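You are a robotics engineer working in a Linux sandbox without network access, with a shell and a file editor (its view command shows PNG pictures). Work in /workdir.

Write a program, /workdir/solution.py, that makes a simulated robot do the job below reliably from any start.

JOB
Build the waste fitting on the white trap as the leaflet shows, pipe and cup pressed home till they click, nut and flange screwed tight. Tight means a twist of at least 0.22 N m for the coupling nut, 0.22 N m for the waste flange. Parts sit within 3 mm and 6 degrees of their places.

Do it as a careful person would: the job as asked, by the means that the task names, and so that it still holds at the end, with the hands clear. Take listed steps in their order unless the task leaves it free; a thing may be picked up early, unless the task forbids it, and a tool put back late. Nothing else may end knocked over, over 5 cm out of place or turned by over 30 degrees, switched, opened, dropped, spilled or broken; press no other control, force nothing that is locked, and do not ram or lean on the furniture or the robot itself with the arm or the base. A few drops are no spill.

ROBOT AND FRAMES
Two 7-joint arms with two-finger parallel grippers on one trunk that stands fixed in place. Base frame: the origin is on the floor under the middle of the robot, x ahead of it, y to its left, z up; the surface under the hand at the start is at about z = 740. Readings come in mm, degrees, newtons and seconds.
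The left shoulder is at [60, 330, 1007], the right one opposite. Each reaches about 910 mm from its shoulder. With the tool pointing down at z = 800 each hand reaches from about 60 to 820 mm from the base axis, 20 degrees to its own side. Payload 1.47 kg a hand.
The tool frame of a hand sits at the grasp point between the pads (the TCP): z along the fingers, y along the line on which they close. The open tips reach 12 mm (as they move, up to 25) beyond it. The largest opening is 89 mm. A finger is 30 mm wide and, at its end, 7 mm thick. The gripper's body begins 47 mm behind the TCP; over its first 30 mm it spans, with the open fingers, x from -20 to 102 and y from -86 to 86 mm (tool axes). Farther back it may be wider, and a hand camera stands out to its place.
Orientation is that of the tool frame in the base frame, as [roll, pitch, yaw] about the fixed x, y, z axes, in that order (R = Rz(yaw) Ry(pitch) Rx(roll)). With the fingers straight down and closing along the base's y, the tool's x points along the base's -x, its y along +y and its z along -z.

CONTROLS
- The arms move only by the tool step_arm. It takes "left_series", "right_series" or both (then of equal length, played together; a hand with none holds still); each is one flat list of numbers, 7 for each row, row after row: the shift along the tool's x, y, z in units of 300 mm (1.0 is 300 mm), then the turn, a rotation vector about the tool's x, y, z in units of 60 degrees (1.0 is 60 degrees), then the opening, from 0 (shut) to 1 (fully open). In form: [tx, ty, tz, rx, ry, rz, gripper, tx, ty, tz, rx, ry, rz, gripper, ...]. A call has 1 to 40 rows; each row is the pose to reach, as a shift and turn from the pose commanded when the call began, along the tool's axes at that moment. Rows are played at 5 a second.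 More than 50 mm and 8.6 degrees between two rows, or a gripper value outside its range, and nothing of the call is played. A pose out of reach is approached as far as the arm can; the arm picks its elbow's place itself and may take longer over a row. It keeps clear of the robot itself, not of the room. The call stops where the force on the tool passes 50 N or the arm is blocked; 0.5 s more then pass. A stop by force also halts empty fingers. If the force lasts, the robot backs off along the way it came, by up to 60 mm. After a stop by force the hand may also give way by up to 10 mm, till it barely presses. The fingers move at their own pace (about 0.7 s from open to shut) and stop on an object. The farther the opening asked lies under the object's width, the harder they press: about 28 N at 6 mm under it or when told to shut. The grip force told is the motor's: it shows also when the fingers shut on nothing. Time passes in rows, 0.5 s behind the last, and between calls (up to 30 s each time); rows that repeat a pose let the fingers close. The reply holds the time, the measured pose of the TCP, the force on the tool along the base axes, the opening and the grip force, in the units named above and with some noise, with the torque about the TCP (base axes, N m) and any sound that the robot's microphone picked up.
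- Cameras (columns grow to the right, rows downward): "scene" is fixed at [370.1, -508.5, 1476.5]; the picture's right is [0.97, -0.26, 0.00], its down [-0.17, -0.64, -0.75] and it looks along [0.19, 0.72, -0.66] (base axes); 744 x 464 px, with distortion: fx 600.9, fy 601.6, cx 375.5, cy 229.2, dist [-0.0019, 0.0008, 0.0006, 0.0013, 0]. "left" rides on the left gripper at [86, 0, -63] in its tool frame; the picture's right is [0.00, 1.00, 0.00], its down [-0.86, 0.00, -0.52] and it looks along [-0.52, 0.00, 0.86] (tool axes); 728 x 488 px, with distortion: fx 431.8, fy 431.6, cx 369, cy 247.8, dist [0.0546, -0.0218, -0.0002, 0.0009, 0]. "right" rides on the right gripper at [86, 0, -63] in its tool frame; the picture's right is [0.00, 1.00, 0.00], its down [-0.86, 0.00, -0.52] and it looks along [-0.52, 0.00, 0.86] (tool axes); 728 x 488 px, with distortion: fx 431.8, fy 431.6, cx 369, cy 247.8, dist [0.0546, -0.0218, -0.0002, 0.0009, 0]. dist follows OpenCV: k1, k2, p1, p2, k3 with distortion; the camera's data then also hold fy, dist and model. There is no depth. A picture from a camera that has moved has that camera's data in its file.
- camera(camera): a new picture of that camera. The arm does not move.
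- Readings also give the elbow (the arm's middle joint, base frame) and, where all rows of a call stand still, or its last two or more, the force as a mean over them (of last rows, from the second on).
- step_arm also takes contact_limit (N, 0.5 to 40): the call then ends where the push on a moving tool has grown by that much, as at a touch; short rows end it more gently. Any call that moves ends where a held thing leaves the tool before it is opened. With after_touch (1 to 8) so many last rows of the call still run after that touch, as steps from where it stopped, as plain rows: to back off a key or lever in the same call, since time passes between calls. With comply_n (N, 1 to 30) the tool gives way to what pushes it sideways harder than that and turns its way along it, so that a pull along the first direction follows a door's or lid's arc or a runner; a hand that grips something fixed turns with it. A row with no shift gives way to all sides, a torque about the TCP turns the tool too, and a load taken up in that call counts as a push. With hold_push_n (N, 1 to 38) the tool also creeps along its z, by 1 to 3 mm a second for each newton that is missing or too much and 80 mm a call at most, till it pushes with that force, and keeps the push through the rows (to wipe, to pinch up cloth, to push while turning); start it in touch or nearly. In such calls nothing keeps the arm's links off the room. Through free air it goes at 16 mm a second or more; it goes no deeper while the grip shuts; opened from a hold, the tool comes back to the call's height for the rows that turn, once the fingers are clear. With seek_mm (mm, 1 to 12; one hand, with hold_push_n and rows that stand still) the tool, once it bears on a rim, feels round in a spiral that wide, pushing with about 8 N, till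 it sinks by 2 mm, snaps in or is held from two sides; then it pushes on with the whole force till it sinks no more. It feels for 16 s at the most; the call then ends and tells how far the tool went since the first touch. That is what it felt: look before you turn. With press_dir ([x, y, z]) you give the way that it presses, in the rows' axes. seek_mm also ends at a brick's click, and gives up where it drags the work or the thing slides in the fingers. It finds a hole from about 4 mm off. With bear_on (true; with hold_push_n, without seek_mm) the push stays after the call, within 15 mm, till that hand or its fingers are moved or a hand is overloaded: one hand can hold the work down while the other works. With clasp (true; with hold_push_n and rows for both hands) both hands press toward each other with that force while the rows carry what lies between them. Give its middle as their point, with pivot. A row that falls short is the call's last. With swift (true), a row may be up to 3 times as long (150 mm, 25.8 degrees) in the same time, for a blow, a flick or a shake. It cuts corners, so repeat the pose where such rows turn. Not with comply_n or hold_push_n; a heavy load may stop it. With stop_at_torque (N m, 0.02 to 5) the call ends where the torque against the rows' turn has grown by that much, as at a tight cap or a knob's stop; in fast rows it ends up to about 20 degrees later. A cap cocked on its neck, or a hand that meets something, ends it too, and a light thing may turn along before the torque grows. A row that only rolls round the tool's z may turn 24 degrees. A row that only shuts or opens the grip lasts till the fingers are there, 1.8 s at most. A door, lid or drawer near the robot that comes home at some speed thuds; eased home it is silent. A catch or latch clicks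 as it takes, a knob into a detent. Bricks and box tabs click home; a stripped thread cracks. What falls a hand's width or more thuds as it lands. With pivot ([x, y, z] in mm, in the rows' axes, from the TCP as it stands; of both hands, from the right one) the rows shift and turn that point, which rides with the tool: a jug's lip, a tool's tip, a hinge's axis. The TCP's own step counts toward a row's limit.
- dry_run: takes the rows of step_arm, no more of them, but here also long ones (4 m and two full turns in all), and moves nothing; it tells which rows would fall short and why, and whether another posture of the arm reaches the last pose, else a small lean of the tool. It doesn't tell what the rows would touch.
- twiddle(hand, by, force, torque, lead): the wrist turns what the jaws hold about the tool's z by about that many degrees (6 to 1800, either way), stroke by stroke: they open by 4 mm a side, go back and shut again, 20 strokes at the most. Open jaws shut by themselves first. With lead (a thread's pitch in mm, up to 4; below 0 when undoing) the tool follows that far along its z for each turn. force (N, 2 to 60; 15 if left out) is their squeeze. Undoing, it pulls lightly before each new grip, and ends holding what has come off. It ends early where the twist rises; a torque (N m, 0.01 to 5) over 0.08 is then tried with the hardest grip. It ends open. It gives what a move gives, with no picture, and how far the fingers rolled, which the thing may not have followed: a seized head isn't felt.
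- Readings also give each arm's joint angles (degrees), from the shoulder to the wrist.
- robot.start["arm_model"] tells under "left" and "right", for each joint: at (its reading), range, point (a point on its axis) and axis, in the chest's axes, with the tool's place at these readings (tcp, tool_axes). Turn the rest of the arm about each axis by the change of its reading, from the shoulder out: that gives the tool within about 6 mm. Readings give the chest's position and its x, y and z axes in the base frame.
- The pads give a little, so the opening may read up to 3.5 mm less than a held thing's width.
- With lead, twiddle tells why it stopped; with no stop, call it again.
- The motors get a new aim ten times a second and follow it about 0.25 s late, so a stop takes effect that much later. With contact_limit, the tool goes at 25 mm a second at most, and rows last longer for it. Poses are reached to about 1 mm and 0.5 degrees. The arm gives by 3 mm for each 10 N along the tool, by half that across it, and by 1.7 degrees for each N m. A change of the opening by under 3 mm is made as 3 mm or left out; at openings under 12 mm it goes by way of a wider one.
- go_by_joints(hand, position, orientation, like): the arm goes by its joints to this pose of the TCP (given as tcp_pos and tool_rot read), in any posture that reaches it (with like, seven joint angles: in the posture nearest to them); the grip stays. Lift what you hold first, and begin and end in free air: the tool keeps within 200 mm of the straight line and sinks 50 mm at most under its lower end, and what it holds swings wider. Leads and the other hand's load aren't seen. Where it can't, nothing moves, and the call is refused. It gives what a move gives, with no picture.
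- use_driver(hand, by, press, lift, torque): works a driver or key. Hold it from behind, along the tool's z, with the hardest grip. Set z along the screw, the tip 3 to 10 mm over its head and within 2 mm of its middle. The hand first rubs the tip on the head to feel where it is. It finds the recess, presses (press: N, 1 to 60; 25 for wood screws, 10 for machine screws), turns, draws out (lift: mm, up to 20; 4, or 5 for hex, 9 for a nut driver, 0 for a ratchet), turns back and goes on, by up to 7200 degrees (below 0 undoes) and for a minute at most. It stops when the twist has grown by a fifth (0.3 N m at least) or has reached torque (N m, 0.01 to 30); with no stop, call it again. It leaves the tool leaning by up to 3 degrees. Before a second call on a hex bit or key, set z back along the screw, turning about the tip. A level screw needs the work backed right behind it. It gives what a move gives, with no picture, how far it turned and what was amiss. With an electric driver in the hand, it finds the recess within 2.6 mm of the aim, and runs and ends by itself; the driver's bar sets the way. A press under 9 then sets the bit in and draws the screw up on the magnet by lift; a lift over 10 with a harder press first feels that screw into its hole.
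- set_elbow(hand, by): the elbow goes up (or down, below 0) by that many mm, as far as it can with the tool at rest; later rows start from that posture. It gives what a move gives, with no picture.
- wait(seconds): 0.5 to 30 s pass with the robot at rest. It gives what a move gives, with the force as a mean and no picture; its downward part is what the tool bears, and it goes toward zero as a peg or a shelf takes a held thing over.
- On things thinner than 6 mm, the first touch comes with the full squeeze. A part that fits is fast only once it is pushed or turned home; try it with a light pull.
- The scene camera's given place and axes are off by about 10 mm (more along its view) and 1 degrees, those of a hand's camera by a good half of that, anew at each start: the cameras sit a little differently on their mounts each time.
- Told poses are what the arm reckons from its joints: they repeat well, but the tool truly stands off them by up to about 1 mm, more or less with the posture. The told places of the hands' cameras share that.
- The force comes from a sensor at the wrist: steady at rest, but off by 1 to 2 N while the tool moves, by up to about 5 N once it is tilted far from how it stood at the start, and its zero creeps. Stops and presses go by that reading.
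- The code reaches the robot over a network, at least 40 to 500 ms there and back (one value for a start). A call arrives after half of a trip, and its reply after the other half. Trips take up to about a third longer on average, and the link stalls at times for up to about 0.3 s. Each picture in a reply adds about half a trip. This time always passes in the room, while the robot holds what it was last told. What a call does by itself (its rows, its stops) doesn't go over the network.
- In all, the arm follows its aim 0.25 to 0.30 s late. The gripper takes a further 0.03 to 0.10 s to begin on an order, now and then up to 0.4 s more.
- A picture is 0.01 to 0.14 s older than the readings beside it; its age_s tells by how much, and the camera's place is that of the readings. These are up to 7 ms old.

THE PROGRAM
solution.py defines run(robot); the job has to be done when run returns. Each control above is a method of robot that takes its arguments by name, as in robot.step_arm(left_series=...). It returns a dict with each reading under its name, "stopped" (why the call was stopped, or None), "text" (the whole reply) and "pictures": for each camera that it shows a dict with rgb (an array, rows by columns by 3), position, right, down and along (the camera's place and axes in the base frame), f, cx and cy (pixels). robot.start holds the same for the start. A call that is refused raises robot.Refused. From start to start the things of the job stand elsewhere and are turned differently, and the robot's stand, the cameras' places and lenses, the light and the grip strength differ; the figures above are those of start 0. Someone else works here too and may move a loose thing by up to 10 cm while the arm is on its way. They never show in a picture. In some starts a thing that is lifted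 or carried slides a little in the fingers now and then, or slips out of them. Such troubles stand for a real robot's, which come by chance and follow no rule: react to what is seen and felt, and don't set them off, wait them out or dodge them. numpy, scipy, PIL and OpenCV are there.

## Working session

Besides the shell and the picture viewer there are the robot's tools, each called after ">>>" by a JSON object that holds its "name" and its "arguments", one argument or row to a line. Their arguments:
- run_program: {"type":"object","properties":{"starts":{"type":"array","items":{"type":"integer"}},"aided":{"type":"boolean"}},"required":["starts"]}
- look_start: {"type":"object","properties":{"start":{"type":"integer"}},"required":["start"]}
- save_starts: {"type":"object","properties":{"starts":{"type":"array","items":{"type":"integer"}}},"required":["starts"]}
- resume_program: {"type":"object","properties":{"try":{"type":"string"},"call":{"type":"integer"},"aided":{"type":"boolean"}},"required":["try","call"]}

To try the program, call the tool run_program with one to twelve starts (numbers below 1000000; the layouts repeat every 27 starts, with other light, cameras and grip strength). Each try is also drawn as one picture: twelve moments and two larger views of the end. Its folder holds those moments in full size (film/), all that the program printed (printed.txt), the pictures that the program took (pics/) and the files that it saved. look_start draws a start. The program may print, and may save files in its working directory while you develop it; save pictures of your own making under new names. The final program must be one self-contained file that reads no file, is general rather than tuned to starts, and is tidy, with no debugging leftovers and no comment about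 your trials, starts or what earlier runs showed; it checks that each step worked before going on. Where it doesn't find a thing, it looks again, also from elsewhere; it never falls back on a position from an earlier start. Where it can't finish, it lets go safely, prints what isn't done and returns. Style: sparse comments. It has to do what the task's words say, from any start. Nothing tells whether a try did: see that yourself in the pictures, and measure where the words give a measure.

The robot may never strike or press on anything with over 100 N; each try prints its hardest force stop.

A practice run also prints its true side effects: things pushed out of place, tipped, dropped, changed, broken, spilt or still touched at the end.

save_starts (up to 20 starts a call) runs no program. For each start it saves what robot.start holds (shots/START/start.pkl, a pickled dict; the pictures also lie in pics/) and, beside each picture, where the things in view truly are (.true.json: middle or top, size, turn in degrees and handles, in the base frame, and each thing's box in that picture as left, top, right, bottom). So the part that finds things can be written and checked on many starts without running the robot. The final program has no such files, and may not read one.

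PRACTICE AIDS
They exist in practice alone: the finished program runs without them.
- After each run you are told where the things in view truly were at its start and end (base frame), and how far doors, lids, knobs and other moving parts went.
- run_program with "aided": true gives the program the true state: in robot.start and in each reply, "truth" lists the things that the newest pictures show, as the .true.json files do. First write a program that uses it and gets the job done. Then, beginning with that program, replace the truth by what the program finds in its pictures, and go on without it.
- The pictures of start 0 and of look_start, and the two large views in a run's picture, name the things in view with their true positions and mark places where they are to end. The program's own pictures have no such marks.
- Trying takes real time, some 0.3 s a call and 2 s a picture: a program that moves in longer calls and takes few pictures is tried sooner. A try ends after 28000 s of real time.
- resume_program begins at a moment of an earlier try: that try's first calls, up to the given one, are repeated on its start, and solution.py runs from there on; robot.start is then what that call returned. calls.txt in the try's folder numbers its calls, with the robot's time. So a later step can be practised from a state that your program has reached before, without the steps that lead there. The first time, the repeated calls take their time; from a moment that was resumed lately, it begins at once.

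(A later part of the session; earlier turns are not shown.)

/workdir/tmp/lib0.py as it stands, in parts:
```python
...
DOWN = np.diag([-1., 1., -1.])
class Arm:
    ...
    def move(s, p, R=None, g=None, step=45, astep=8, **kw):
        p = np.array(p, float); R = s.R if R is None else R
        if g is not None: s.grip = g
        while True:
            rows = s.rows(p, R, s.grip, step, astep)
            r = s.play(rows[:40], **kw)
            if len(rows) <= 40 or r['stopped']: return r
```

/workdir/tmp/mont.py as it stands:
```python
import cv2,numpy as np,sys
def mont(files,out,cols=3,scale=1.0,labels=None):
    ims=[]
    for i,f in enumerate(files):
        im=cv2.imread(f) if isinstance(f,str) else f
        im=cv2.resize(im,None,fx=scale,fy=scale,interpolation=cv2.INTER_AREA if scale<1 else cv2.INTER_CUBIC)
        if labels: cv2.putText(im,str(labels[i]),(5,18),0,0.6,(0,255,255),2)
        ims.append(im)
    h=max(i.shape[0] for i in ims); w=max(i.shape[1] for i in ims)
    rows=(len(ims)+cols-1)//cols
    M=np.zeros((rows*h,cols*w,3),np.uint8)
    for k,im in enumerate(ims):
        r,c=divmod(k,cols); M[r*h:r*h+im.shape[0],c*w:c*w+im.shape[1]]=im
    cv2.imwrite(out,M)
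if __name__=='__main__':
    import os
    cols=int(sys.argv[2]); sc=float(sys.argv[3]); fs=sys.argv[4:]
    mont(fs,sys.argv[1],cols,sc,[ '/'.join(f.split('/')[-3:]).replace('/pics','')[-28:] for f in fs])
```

>>> {"name": "run_program", "arguments": {
  "starts": [8],
  "aided": true
}}

```text
start 8: the program ran to its end; ended at 15 s after 16 calls; force stops 0; side effects: none; picture: runs/004_start8/film.png
truly, at the start (base frame, mm): pipe seal middle [680.0, -43.0, 744.0], turned -177.0 degrees; waste gasket middle [401.0, -64.0, 744.0], turned 22.0 degrees; basin plug middle [478.0, 103.0, 755.0], turned 108.0 degrees; tail pipe middle [668.0, 343.0, 756.0], turned 76.0 degrees; coupling nut middle [572.0, 280.0, 751.0], turned 167.0 degrees; waste cup middle [368.0, 38.0, 762.0], turned -33.0 degrees; waste flange middle [795.0, -257.0, 754.0], turned -97.0 degrees; leaflet middle [887.0, 98.0, 873.0], turned -93.0 degrees
truly, at the end (base frame, mm): pipe seal middle [680.0, -43.0, 744.0], turned -177.0 degrees; waste gasket middle [401.0, -64.0, 744.0], turned 22.0 degrees; basin plug middle [478.0, 103.0, 755.0], turned 108.0 degrees; tail pipe middle [668.0, 343.0, 756.0], turned 76.0 degrees; coupling nut middle [572.0, 280.0, 751.0], turned 167.0 degrees; waste cup middle [368.0, 38.0, 762.0], turned -33.0 degrees; waste flange middle [795.0, -257.0, 754.0], turned -97.0 degrees; leaflet middle [887.0, 98.0, 873.0], turned -93.0 degrees
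88.8
left_grip_force: 0.0
left_joint angles: [158.6, -62.4, -100.9, 74.4, -80.5, 72.1, -126.9]
left_elbow: [324.9, 379.0, 1134.0]
right_tcp_pos: [400.3, -398.7, 1050.9]
right_tool_rot: [-180.0, 0.0, 180.0]
right_contact_force: [0.0, -0.2, 0.3]
right_moment: [0.04, 0.01, 0.0]
right_grip_width: 88.8
right_grip_force: 0.0
right_joint angles: [62.7, -50.0, -49.5, 125.0, -35.6, 92.2, -155.8]
right_elbow: [2.8, -528.0, 1222.0]
left joints allow a turn about the tool's z of: [40.0, -310.0]
chest position: [-0.2, 0.3, 1007.0]
chest axes: [[1.0, 0.0, 0.0001], [0.0, 1.0, -0.0001], [-0.0001, 0.0001, 1.0]] []
clock: 11.2
left_tcp_pos: [768.0, 47.8, 991.1]
left_tool_rot: [-179.7, 25.0, -179.9]
left_contact_force: [-0.7, -0.1, 0.2]
left_moment: [-0.04, -0.05, -0.01]
left_grip_width: 88.8
left_grip_force: 0.1
left_joint angles: [175.1, -71.1, -89.7, 51.5, -93.4, 84.7, -132.8]
left_elbow: [341.1, 301.8, 1102.2]
left hand out of reach, approached as far as the arm can: row 2 (row 2: joint 1 at its end (1 is at the shoulder); short by 10.0 mm and 0.0 degrees)
right_tcp_pos: [400.5, -399.3, 1050.6]
right_tool_rot: [-180.0, 0.0, 180.0]
right_contact_force: [0.0, -0.4, 0.2]
right_moment: [0.05, 0.0, 0.0]
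right_grip_width: 88.8
right_grip_force: 0.1
right_joint angles: [62.7, -50.0, -49.5, 125.1, -35.7, 92.2, -155.8]
right_elbow: [2.8, -528.0, 1222.0]
left joints allow a turn about the tool's z of: [40.0, -300.0]
chest position: [-0.1, 0.2, 1007.0]
chest axes: [[1.0, 0.0, 0.0], [0.0, 1.0, 0.0], [0.0, 0.0, 1.0]] []
clock: 12.2
left_tcp_pos: [766.3, 43.5, 988.8]
left_tool_rot: [-179.7, 25.2, -179.9]
left_contact_force: [-0.3, 0.3, 0.1]
left_moment: [-0.06, -0.03, -0.03]
left_grip_width: 88.8
left_grip_force: 0.0
left_joint angles: [175.1, -71.1, -89.9, 52.2, -93.6, 84.5, -132.1]
left_elbow: [341.0, 301.0, 1102.1]
left hand out of reach, approached as far as the arm can: row 1 (row 1: joint 1 at its end (1 is at the shoulder); short by 34.0 mm and 0.0 degrees)
right_tcp_pos: [400.5, -399.1, 1050.7]
right_tool_rot: [-180.0, 0.0, 180.0]
right_contact_force: [-0.2, -0.1, 0.2]
right_moment: [0.01, -0.03, 0.0]
right_grip_width: 88.8
right_grip_force: 0.2
right_joint angles: [62.7, -50.0, -49.5, 125.0, -35.7, 92.2, -155.8]
right_elbow: [2.8, -528.0, 1222.0]
left joints allow a turn about the tool's z of: [40.0, -300.0]
chest position: [-0.1, 0.2, 1007.0]
chest axes: [[1.0, 0.0, 0.0], [0.0, 1.0, 0.0], [0.0, 0.0, 1.0]] []
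taken dict_keys(['stopped', 'text', 'taken', 'truth', 'pictures'])
```

```bash
cd /workdir; ls runs/004_start8 runs/004_start8/pics; cat runs/004_start8/calls.txt | cut -c1-200; grep -E "left_(tcp|joint|elbow)|out of reach" runs/004_start8/printed.txt; python3 tmp/mont.py tmp/m1.png 2 1.2 $(ls runs/004_start8/pics/*left.png | tail -7 | head -6)
```

```text
runs/004_start8:
calls.txt
film
film.png
pics
printed.txt
solution.py

runs/004_start8/pics:
000_left.json
000_left.png
000_right.json
000_right.png
000_scene.json
000_scene.png
003_left.json
003_left.png
006_left.json
006_left.png
008_left.json
008_left.png
010_left.json
010_left.png
012_left.json
012_left.png
015_left.json
015_left.png
017_left.json
017_left.png
018_scene.json
018_scene.png
1 2.4 s step_arm
2 4.6 s step_arm
3 4.7 s camera
4 6.3 s step_arm
5 6.4 s camera
6 8.2 s step_arm
7 8.4 s camera
8 9.7 s step_arm
9 9.8 s camera
10 11.2 s step_arm
11 11.3 s camera
12 12.2 s step_arm
13 12.4 s camera
14 14.1 s step_arm
15 14.2 s camera
16 14.4 s camera
left_tcp_pos: [563.5, 311.4, 1025.4]
left_joint angles: [112.1, -45.6, -81.8, 98.3, -45.0, 89.9, -146.1]
left_elbow: [185.0, 499.0, 1217.0]
left_tcp_pos: [799.2, 230.3, 1040.5]
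left_joint angles: [157.0, -57.1, -106.4, 55.8, -66.8, 74.5, -148.9]
left_elbow: [313.9, 383.0, 1154.2]
left_tcp_pos: [744.7, 231.0, 954.3]
left_joint angles: [140.1, -54.8, -104.4, 86.1, -70.8, 61.9, -135.8]
left_elbow: [282.1, 448.9, 1165.1]
left_tcp_pos: [795.3, 113.3, 1031.6]
left_joint angles: [175.8, -63.9, -102.4, 41.0, -78.5, 81.7, -143.9]
left_elbow: [331.0, 298.0, 1126.1]
left hand out of reach, approached as far as the arm can: row 4 (row 4: joint 1 at its end (1 is at the shoulder); short by 17.0 mm and 0.0 degrees)
left_tcp_pos: [744.7, 99.6, 955.6]
left_joint angles: [158.6, -62.4, -100.9, 74.4, -80.5, 72.1, -126.9]
left_elbow: [324.9, 379.0, 1134.0]
left_tcp_pos: [768.0, 47.8, 991.1]
left_joint angles: [175.1, -71.1, -89.7, 51.5, -93.4, 84.7, -132.8]
left_elbow: [341.1, 301.8, 1102.2]
left hand out of reach, approached as far as the arm can: row 2 (row 2: joint 1 at its end (1 is at the shoulder); short by 10.0 mm and 0.0 degrees)
left_tcp_pos: [766.3, 43.5, 988.8]
left_joint angles: [175.1, -71.1, -89.9, 52.2, -93.6, 84.5, -132.1]
left_elbow: [341.0, 301.0, 1102.1]
left hand out of reach, approached as far as the arm can: row 1 (row 1: joint 1 at its end (1 is at the shoulder); short by 34.0 mm and 0.0 degrees)
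```

View /workdir/tmp/m1.png

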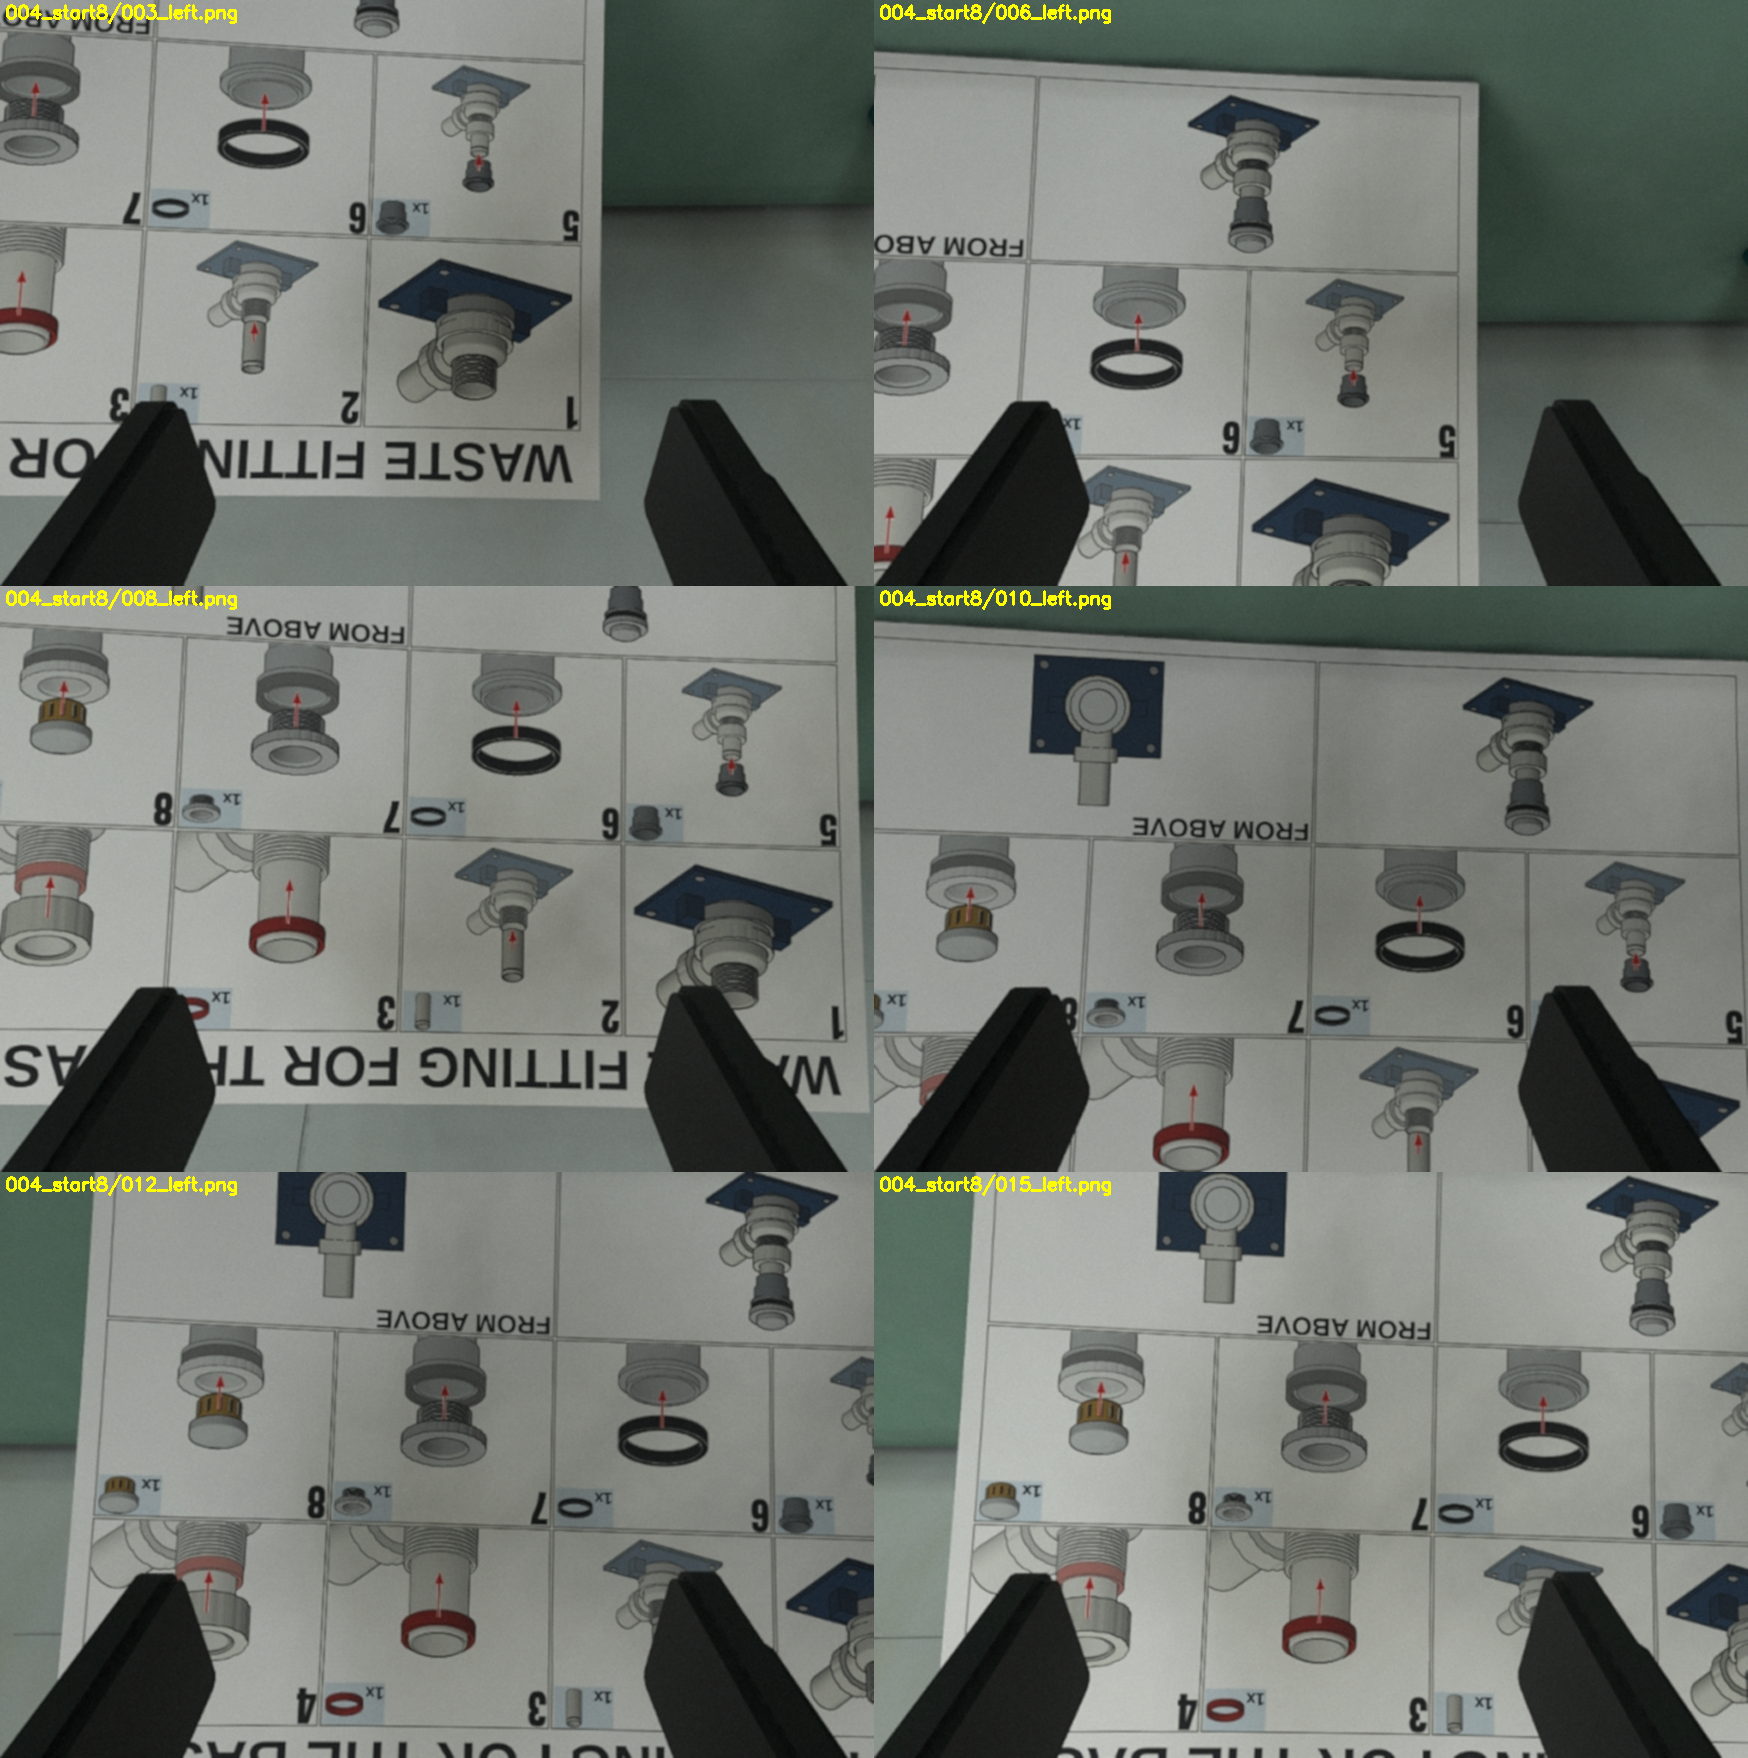

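```bash
cd /workdir; python3 - <<'E'
import cv2,sys
sys.path.insert(0,'tmp')
from mont import mont
P='runs/004_start8/pics/'
def crop(f,x0,y0,x1,y1,s=4):
    im=cv2.imread(P+f)[y0:y1,x0:x1]
    im=cv2.rotate(im,cv2.ROTATE_180)
    im=cv2.convertScaleAbs(im,alpha=1.45)
    return cv2.resize(im,None,fx=s,fy=s,interpolation=cv2.INTER_LANCZOS4)
mont([crop('003_left.png',150,190,290,330),crop('008_left.png',165,200,305,340),crop('008_left.png',0,190,140,330),
crop('006_left.png',330,220,470,360),crop('006_left.png',150,215,290,355),crop('010_left.png',200,205,340,345),
crop('010_left.png',15,200,155,340),crop('006_left.png',245,75,385,215),crop('006_left.png',140,360,280,488)],'tmp/m1.png',3,1)
E
```

```text
(no output)
```

View /workdir/tmp/m1.png

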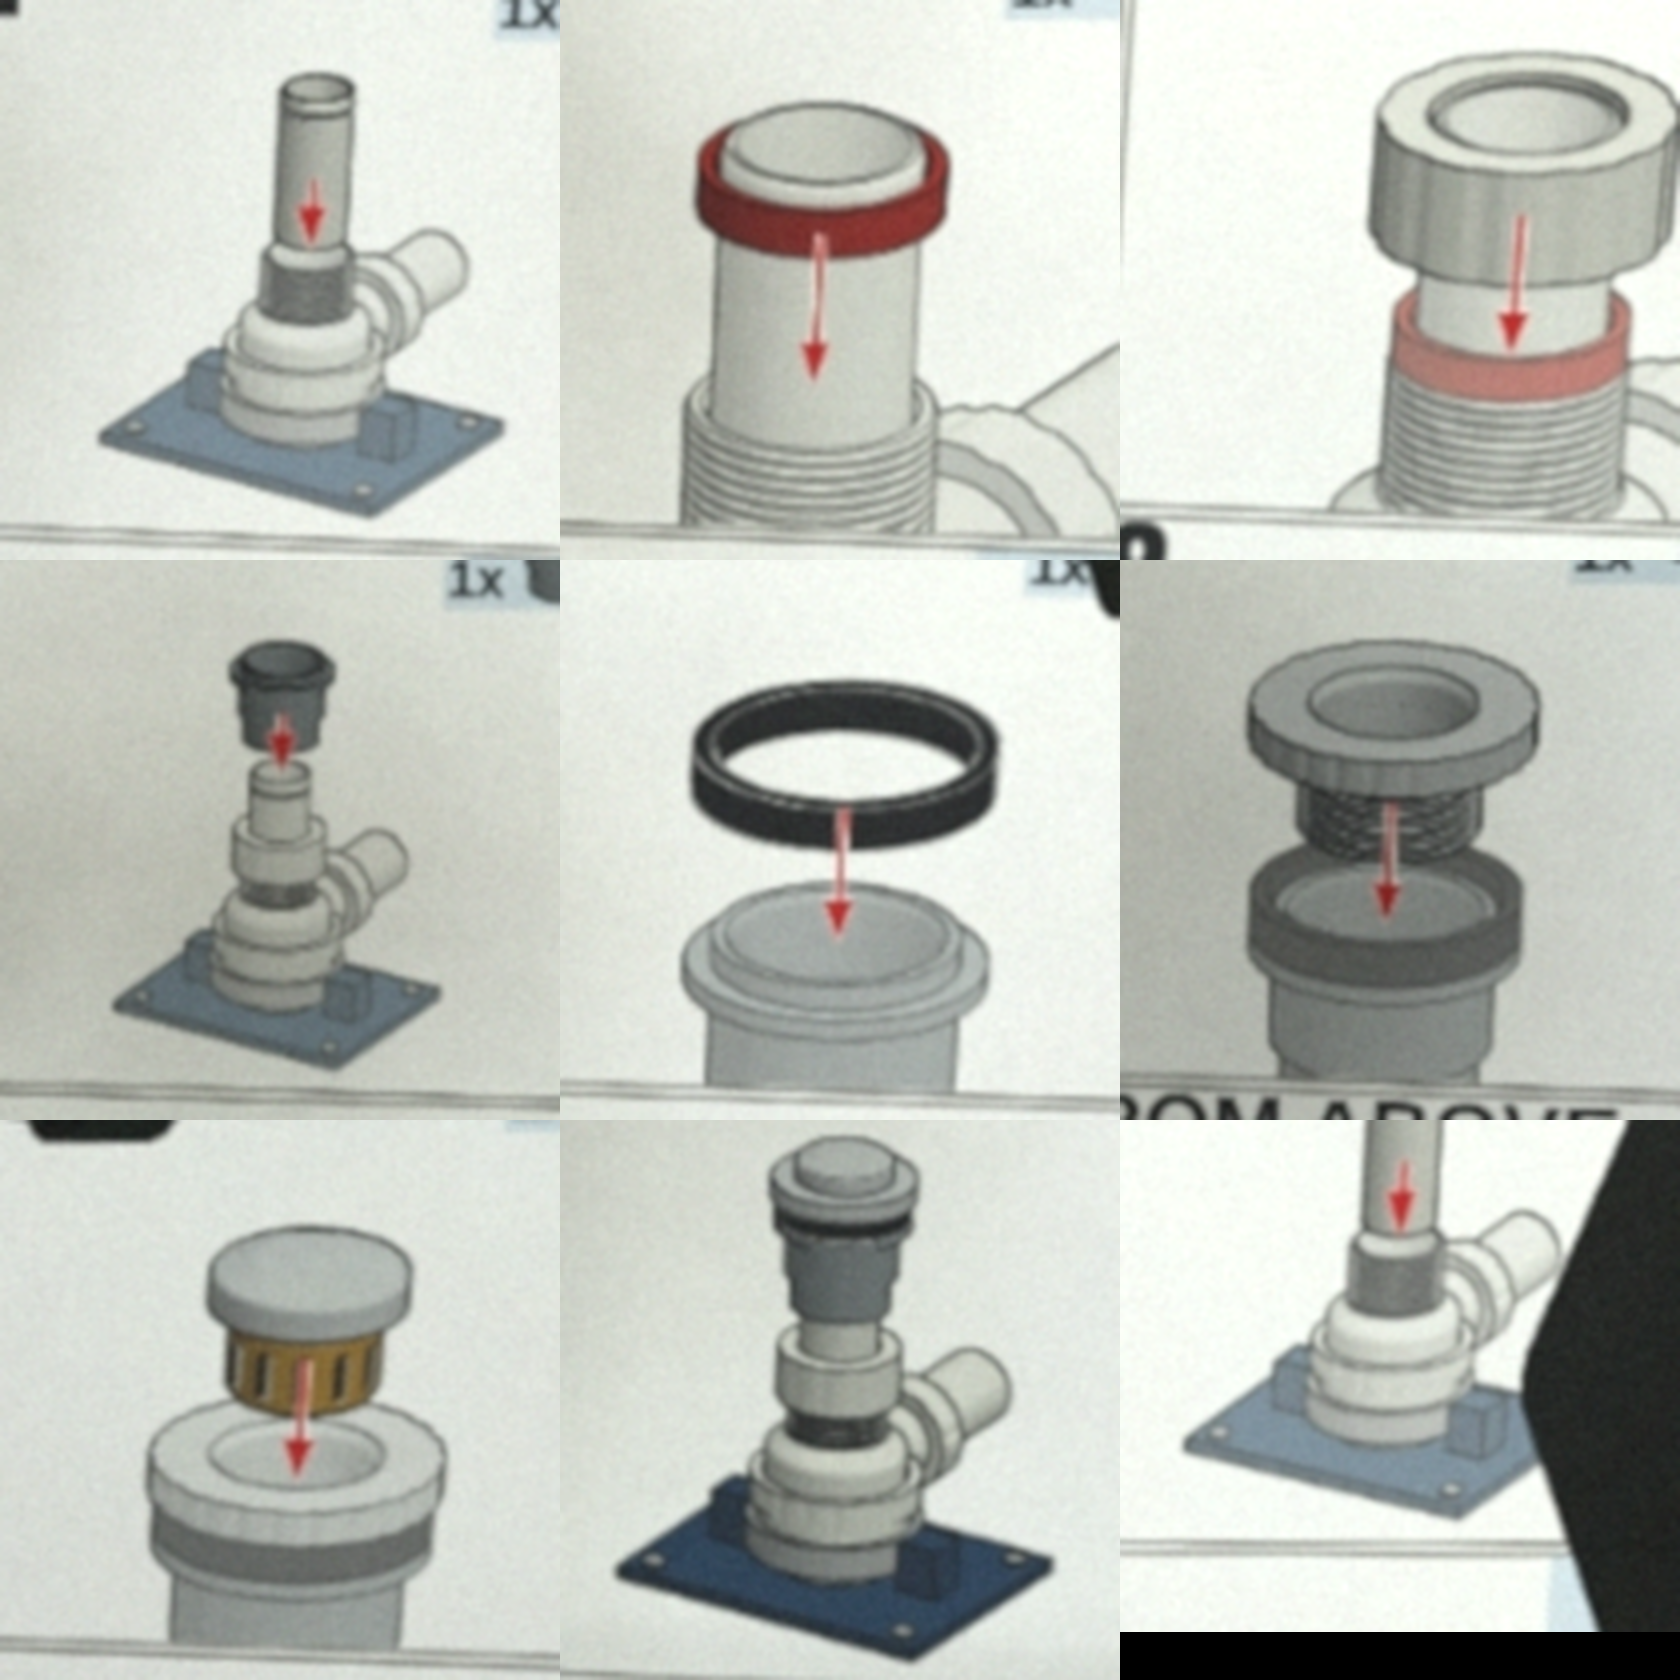

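View /workdir/runs/004_start8/film.png

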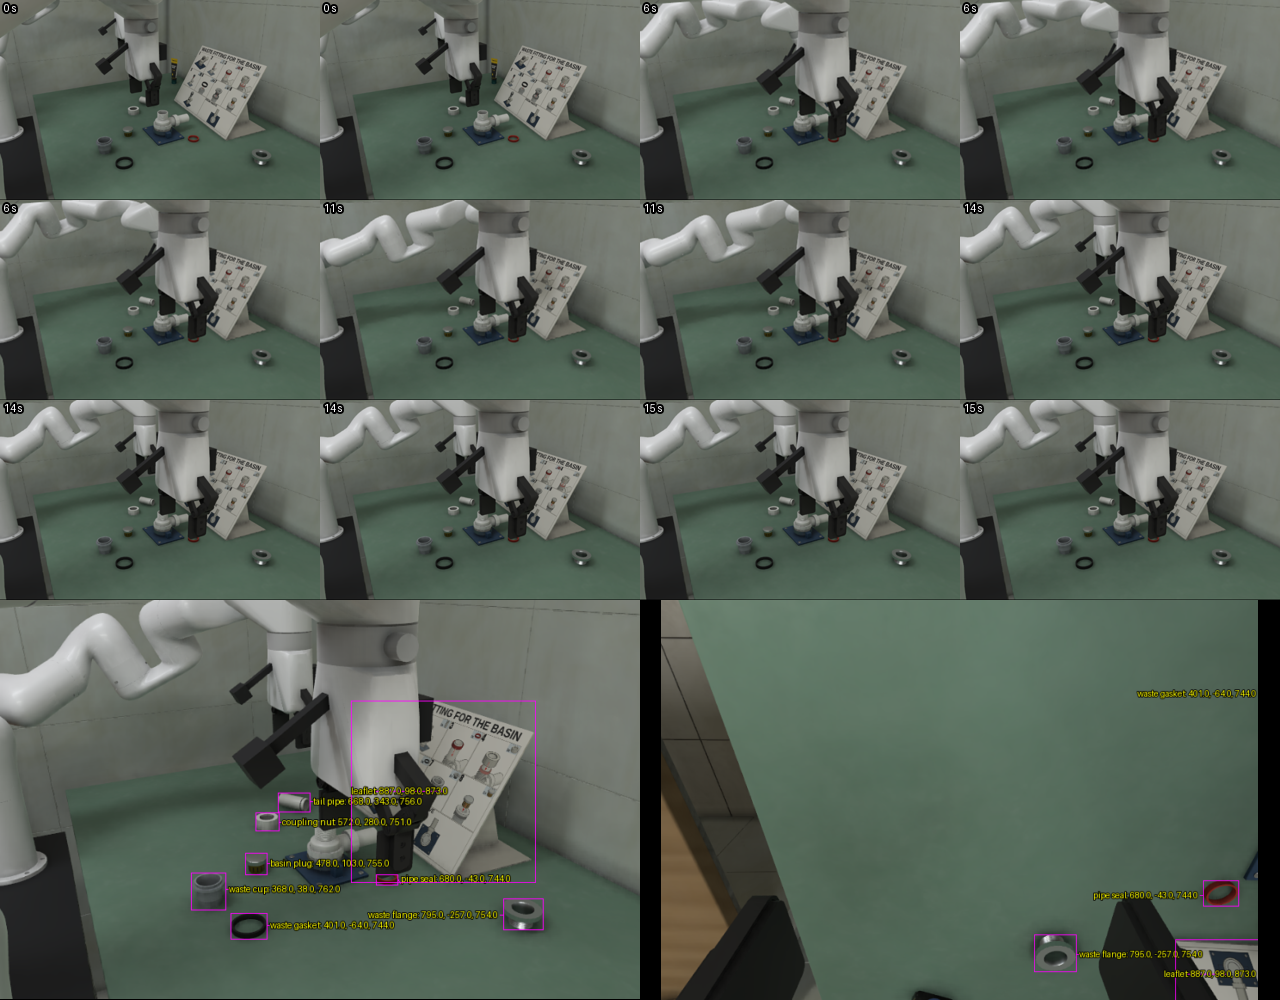

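```bash
cd /workdir; python3 - <<'E'
import json,pickle,glob,numpy as np
names=['tail pipe','pipe seal','coupling nut','waste cup','waste gasket','waste flange','basin plug']
for s in range(27):
    d=pickle.load(open(f'shots/{s}/start.pkl','rb'))
    T={}
    for f in glob.glob(f'shots/{s}/pics/*.true.json'):
        for t in json.load(open(f))['things']: T[t['name']]=t
    P=np.array([T[n]['centre'][:2] for n in names if n in T])
    D=np.linalg.norm(P[:,None]-P,axis=2)+1e4*np.eye(len(P))
    print(s,' '.join('%s(%d,%d)'%(n.split()[1][:4],*T[n]['centre'][:2]) if n in T else '??' for n in names),'pyaw',T['tail pipe']['yaw'],'mind %d'%D.min(),[ (k,T[k]['centre']) for k in T if k not in names],set(T[n]['tilt'] for n in names[1:] if n in T), T['pipe seal']['foot_top_z'])
E
cat tmp/lib0.py > solution.py; cat >> solution.py <<'E'

def run(robot):
    L, Rr = Arm(robot, 'left'), Arm(robot, 'right')
    Rr.move([350, -520, 1100], DOWN)
    L.move([560, 80, 1000], DOWN); robot.camera(camera='left')
    L.move([600, 80, 900], DOWN); robot.camera(camera='left')
    T = {t['name']: t for t in robot.start['truth']}
    for n in ['tail pipe', 'coupling nut', 'basin plug', 'waste cup', 'waste gasket', 'pipe seal']:
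        c = np.array(T[n]['centre']); top = T[n]['foot_top_z'][1]
        L.move([c[0], c[1], 900], DOWN)
        L.move([c[0], c[1], top + 25], DOWN); robot.camera(camera='left')
        if n != 'pipe seal':
            L.move([c[0] + 70, c[1], top + 40], DOWN); robot.camera(camera='left')
        L.move([L.p[0], L.p[1], 900], DOWN)
    print(L.r['text'])
E
```

```text
0 pipe(612,256) seal(405,234) nut(715,392) cup(523,-57) gask(699,-19) flan(496,97) plug(619,-109) pyaw 157.0 mind 109 [] {0} [740.0, 748.0]
1 pipe(711,269) seal(470,196) nut(573,-83) cup(482,90) gask(766,97) flan(642,-266) plug(656,-135) pyaw 3.0 mind 97 [] {0} [740.0, 748.0]
2 pipe(661,204) seal(701,50) nut(580,91) cup(424,-49) gask(708,-374) flan(468,-154) plug(492,-305) pyaw -95.0 mind 113 [] {0} [740.0, 748.0]
3 pipe(740,253) seal(567,204) nut(482,2) cup(703,-38) gask(456,156) flan(676,-137) plug(471,-227) pyaw -152.0 mind 102 [] {0} [740.0, 748.0]
4 pipe(589,125) seal(575,217) nut(716,96) cup(611,-172) gask(514,-177) flan(705,-384) plug(716,-178) pyaw 127.0 mind 93 [] {0} [740.0, 748.0]
5 pipe(539,245) seal(529,21) nut(747,205) cup(666,229) gask(589,-108) flan(499,105) plug(693,-213) pyaw 52.0 mind 84 [] {0} [740.0, 748.0]
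6 pipe(713,179) seal(716,-51) nut(604,192) cup(443,58) gask(575,-80) flan(583,-224) plug(451,-112) pyaw 156.0 mind 109 [] {0} [740.0, 748.0]
7 pipe(526,138) seal(538,-33) nut(499,380) cup(529,-239) gask(443,113) flan(680,-66) plug(552,-147) pyaw 55.0 mind 86 [] {0} [740.0, 748.0]
8 pipe(668,343) seal(680,-43) nut(572,280) cup(368,38) gask(401,-64) flan(795,-257) plug(478,103) pyaw 76.0 mind 107 [('leaflet', [887.0, 98.0, 873.0])] {0} [740.0, 748.0]
9 pipe(720,298) seal(565,356) nut(688,451) cup(728,-8) gask(700,-106) flan(609,-40) plug(490,125) pyaw -120.0 mind 101 [] {0} [740.0, 748.0]
10 pipe(541,328) seal(613,443) nut(688,320) cup(519,218) gask(623,-76) flan(663,-201) plug(725,-64) pyaw 62.0 mind 102 [] {0} [740.0, 748.0]
11 pipe(469,24) seal(523,154) nut(560,249) cup(664,74) gask(475,-94) flan(706,-259) plug(624,-327) pyaw -129.0 mind 101 [] {0} [740.0, 748.0]
12 pipe(538,141) seal(685,281) nut(754,262) cup(555,251) gask(561,-95) flan(443,-75) plug(643,-42) pyaw 142.0 mind 71 [] {0} [740.0, 748.0]
13 pipe(757,410) seal(455,342) nut(677,300) cup(563,245) gask(519,-9) flan(672,-42) plug(577,-182) pyaw -56.0 mind 126 [] {0} [740.0, 748.0]
14 pipe(416,197) seal(496,194) nut(482,81) cup(638,-98) gask(693,47) flan(587,-215) plug(751,-102) pyaw -91.0 mind 80 [] {0} [740.0, 748.0]
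15 pipe(747,221) seal(552,-9) nut(550,-82) cup(684,138) gask(634,-167) flan(439,-32) plug(673,-285) pyaw -139.0 mind 73 [] {0} [740.0, 748.0]
16 pipe(359,85) seal(547,158) nut(557,263) cup(593,-173) gask(449,133) flan(499,-25) plug(644,-276) pyaw 4.0 mind 101 [] {0} [740.0, 748.0]
17 pipe(476,227) seal(485,70) nut(526,-122) cup(669,214) gask(391,-205) flan(624,-138) plug(761,-301) pyaw 159.0 mind 99 [] {0} [740.0, 748.0]
18 pipe(604,167) seal(598,297) nut(490,-35) cup(444,99) gask(660,-409) flan(709,-200) plug(597,-229) pyaw 29.0 mind 115 [] {0} [740.0, 748.0]
19 pipe(519,152) seal(699,278) nut(695,168) cup(552,-354) gask(647,-377) flan(409,-101) plug(720,-181) pyaw 142.0 mind 97 [] {0} [740.0, 748.0]
20 pipe(470,90) seal(589,211) nut(604,343) cup(660,135) gask(640,-144) flan(697,-243) plug(508,-13) pyaw 143.0 mind 104 [] {0} [740.0, 748.0]
21 pipe(478,4) seal(697,284) nut(655,182) cup(620,-345) gask(384,-55) flan(683,-92) plug(622,-216) pyaw 144.0 mind 110 [] {0} [740.0, 748.0]
22 pipe(626,370) seal(521,217) nut(632,256) cup(683,-66) gask(561,-128) flan(442,4) plug(325,-78) pyaw -85.0 mind 114 [] {0} [740.0, 748.0]
23 pipe(701,157) seal(670,300) nut(495,-62) cup(647,-93) gask(484,88) flan(660,-277) plug(562,-224) pyaw -134.0 mind 111 [] {0} [740.0, 748.0]
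24 pipe(593,195) seal(675,182) nut(477,74) cup(694,-154) gask(701,-331) flan(477,-249) plug(576,-122) pyaw 30.0 mind 83 [] {0} [740.0, 748.0]
25 pipe(507,57) seal(496,209) nut(767,51) cup(686,309) gask(644,-143) flan(611,-242) plug(726,-129) pyaw -57.0 mind 83 [] {0} [740.0, 748.0]
26 pipe(727,100) seal(801,234) nut(463,-12) cup(531,-310) gask(640,189) flan(672,-196) plug(722,-92) pyaw -43.0 mind 115 [] {0} [740.0, 748.0]
```

>>> {"name": "run_program", "arguments": {
  "starts": [8],
  "aided": true
}}

```text
start 8: the program ran to its end; ended at 43 s after 39 calls; force stops 0; side effects: none; picture: runs/005_start8/film.png
truly, at the start (base frame, mm): pipe seal middle [680.0, -43.0, 744.0], turned -177.0 degrees; waste gasket middle [401.0, -64.0, 744.0], turned 22.0 degrees; basin plug middle [478.0, 103.0, 755.0], turned 108.0 degrees; tail pipe middle [668.0, 343.0, 756.0], turned 76.0 degrees; coupling nut middle [572.0, 280.0, 751.0], turned 167.0 degrees; waste cup middle [368.0, 38.0, 762.0], turned -33.0 degrees; waste flange middle [795.0, -257.0, 754.0], turned -97.0 degrees; leaflet middle [887.0, 98.0, 873.0], turned -93.0 degrees
truly, at the end (base frame, mm): pipe seal middle [680.0, -43.0, 744.0], turned -177.0 degrees; waste gasket middle [401.0, -64.0, 744.0], turned 22.0 degrees; basin plug middle [478.0, 103.0, 755.0], turned 108.0 degrees; tail pipe middle [693.0, 270.0, 756.0], turned 20.0 degrees; coupling nut middle [572.0, 280.0, 751.0], turned 167.0 degrees; waste cup middle [368.0, 38.0, 762.0], turned -33.0 degrees; waste flange middle [795.0, -257.0, 754.0], turned -97.0 degrees; leaflet middle [887.0, 98.0, 873.0], turned -93.0 degrees
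clock: 43.3
left_tcp_pos: [576.9, -51.7, 899.4]
left_tool_rot: [-180.0, 0.0, -179.9]
left_contact_force: [-0.1, -0.2, 0.0]
left_moment: [0.04, 0.0, 0.0]
left_grip_width: 88.8
left_grip_force: 0.0
left_joint angles: [175.5, -71.9, -91.7, 70.4, -72.4, 94.4, -113.6]
left_elbow: [342.1, 299.2, 1096.2]
right_tcp_pos: [350.6, -519.0, 1099.7]
right_tool_rot: [-180.0, 0.0, 180.0]
right_contact_force: [-0.1, -0.4, -0.1]
right_moment: [0.06, 0.0, 0.0]
right_grip_width: 88.8
right_grip_force: 0.0
right_joint angles: [59.0, -61.4, -47.6, 114.7, -43.6, 109.7, -166.5]
right_elbow: [-31.0, -556.1, 1177.9]
left joints allow a turn about the tool's z of: [60.0, -290.0]
chest position: [-0.1, 0.2, 1007.0]
chest axes: [[1.0, 0.0, 0.0], [0.0, 1.0, 0.0], [0.0, 0.0, 1.0]]
```

```bash
cd /workdir; ls runs/005_start8/pics/*png; python3 tmp/mont.py tmp/m1.png 3 0.85 $(ls runs/005_start8/pics/*left.png | tail -13 | head -12)
```

```text
runs/005_start8/pics/000_left.png
runs/005_start8/pics/000_right.png
runs/005_start8/pics/000_scene.png
runs/005_start8/pics/003_left.png
runs/005_start8/pics/006_left.png
runs/005_start8/pics/009_left.png
runs/005_start8/pics/012_left.png
runs/005_start8/pics/017_left.png
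runs/005_start8/pics/019_left.png
runs/005_start8/pics/024_left.png
runs/005_start8/pics/026_left.png
runs/005_start8/pics/031_left.png
runs/005_start8/pics/033_left.png
runs/005_start8/pics/038_left.png
runs/005_start8/pics/040_left.png
runs/005_start8/pics/045_left.png
```

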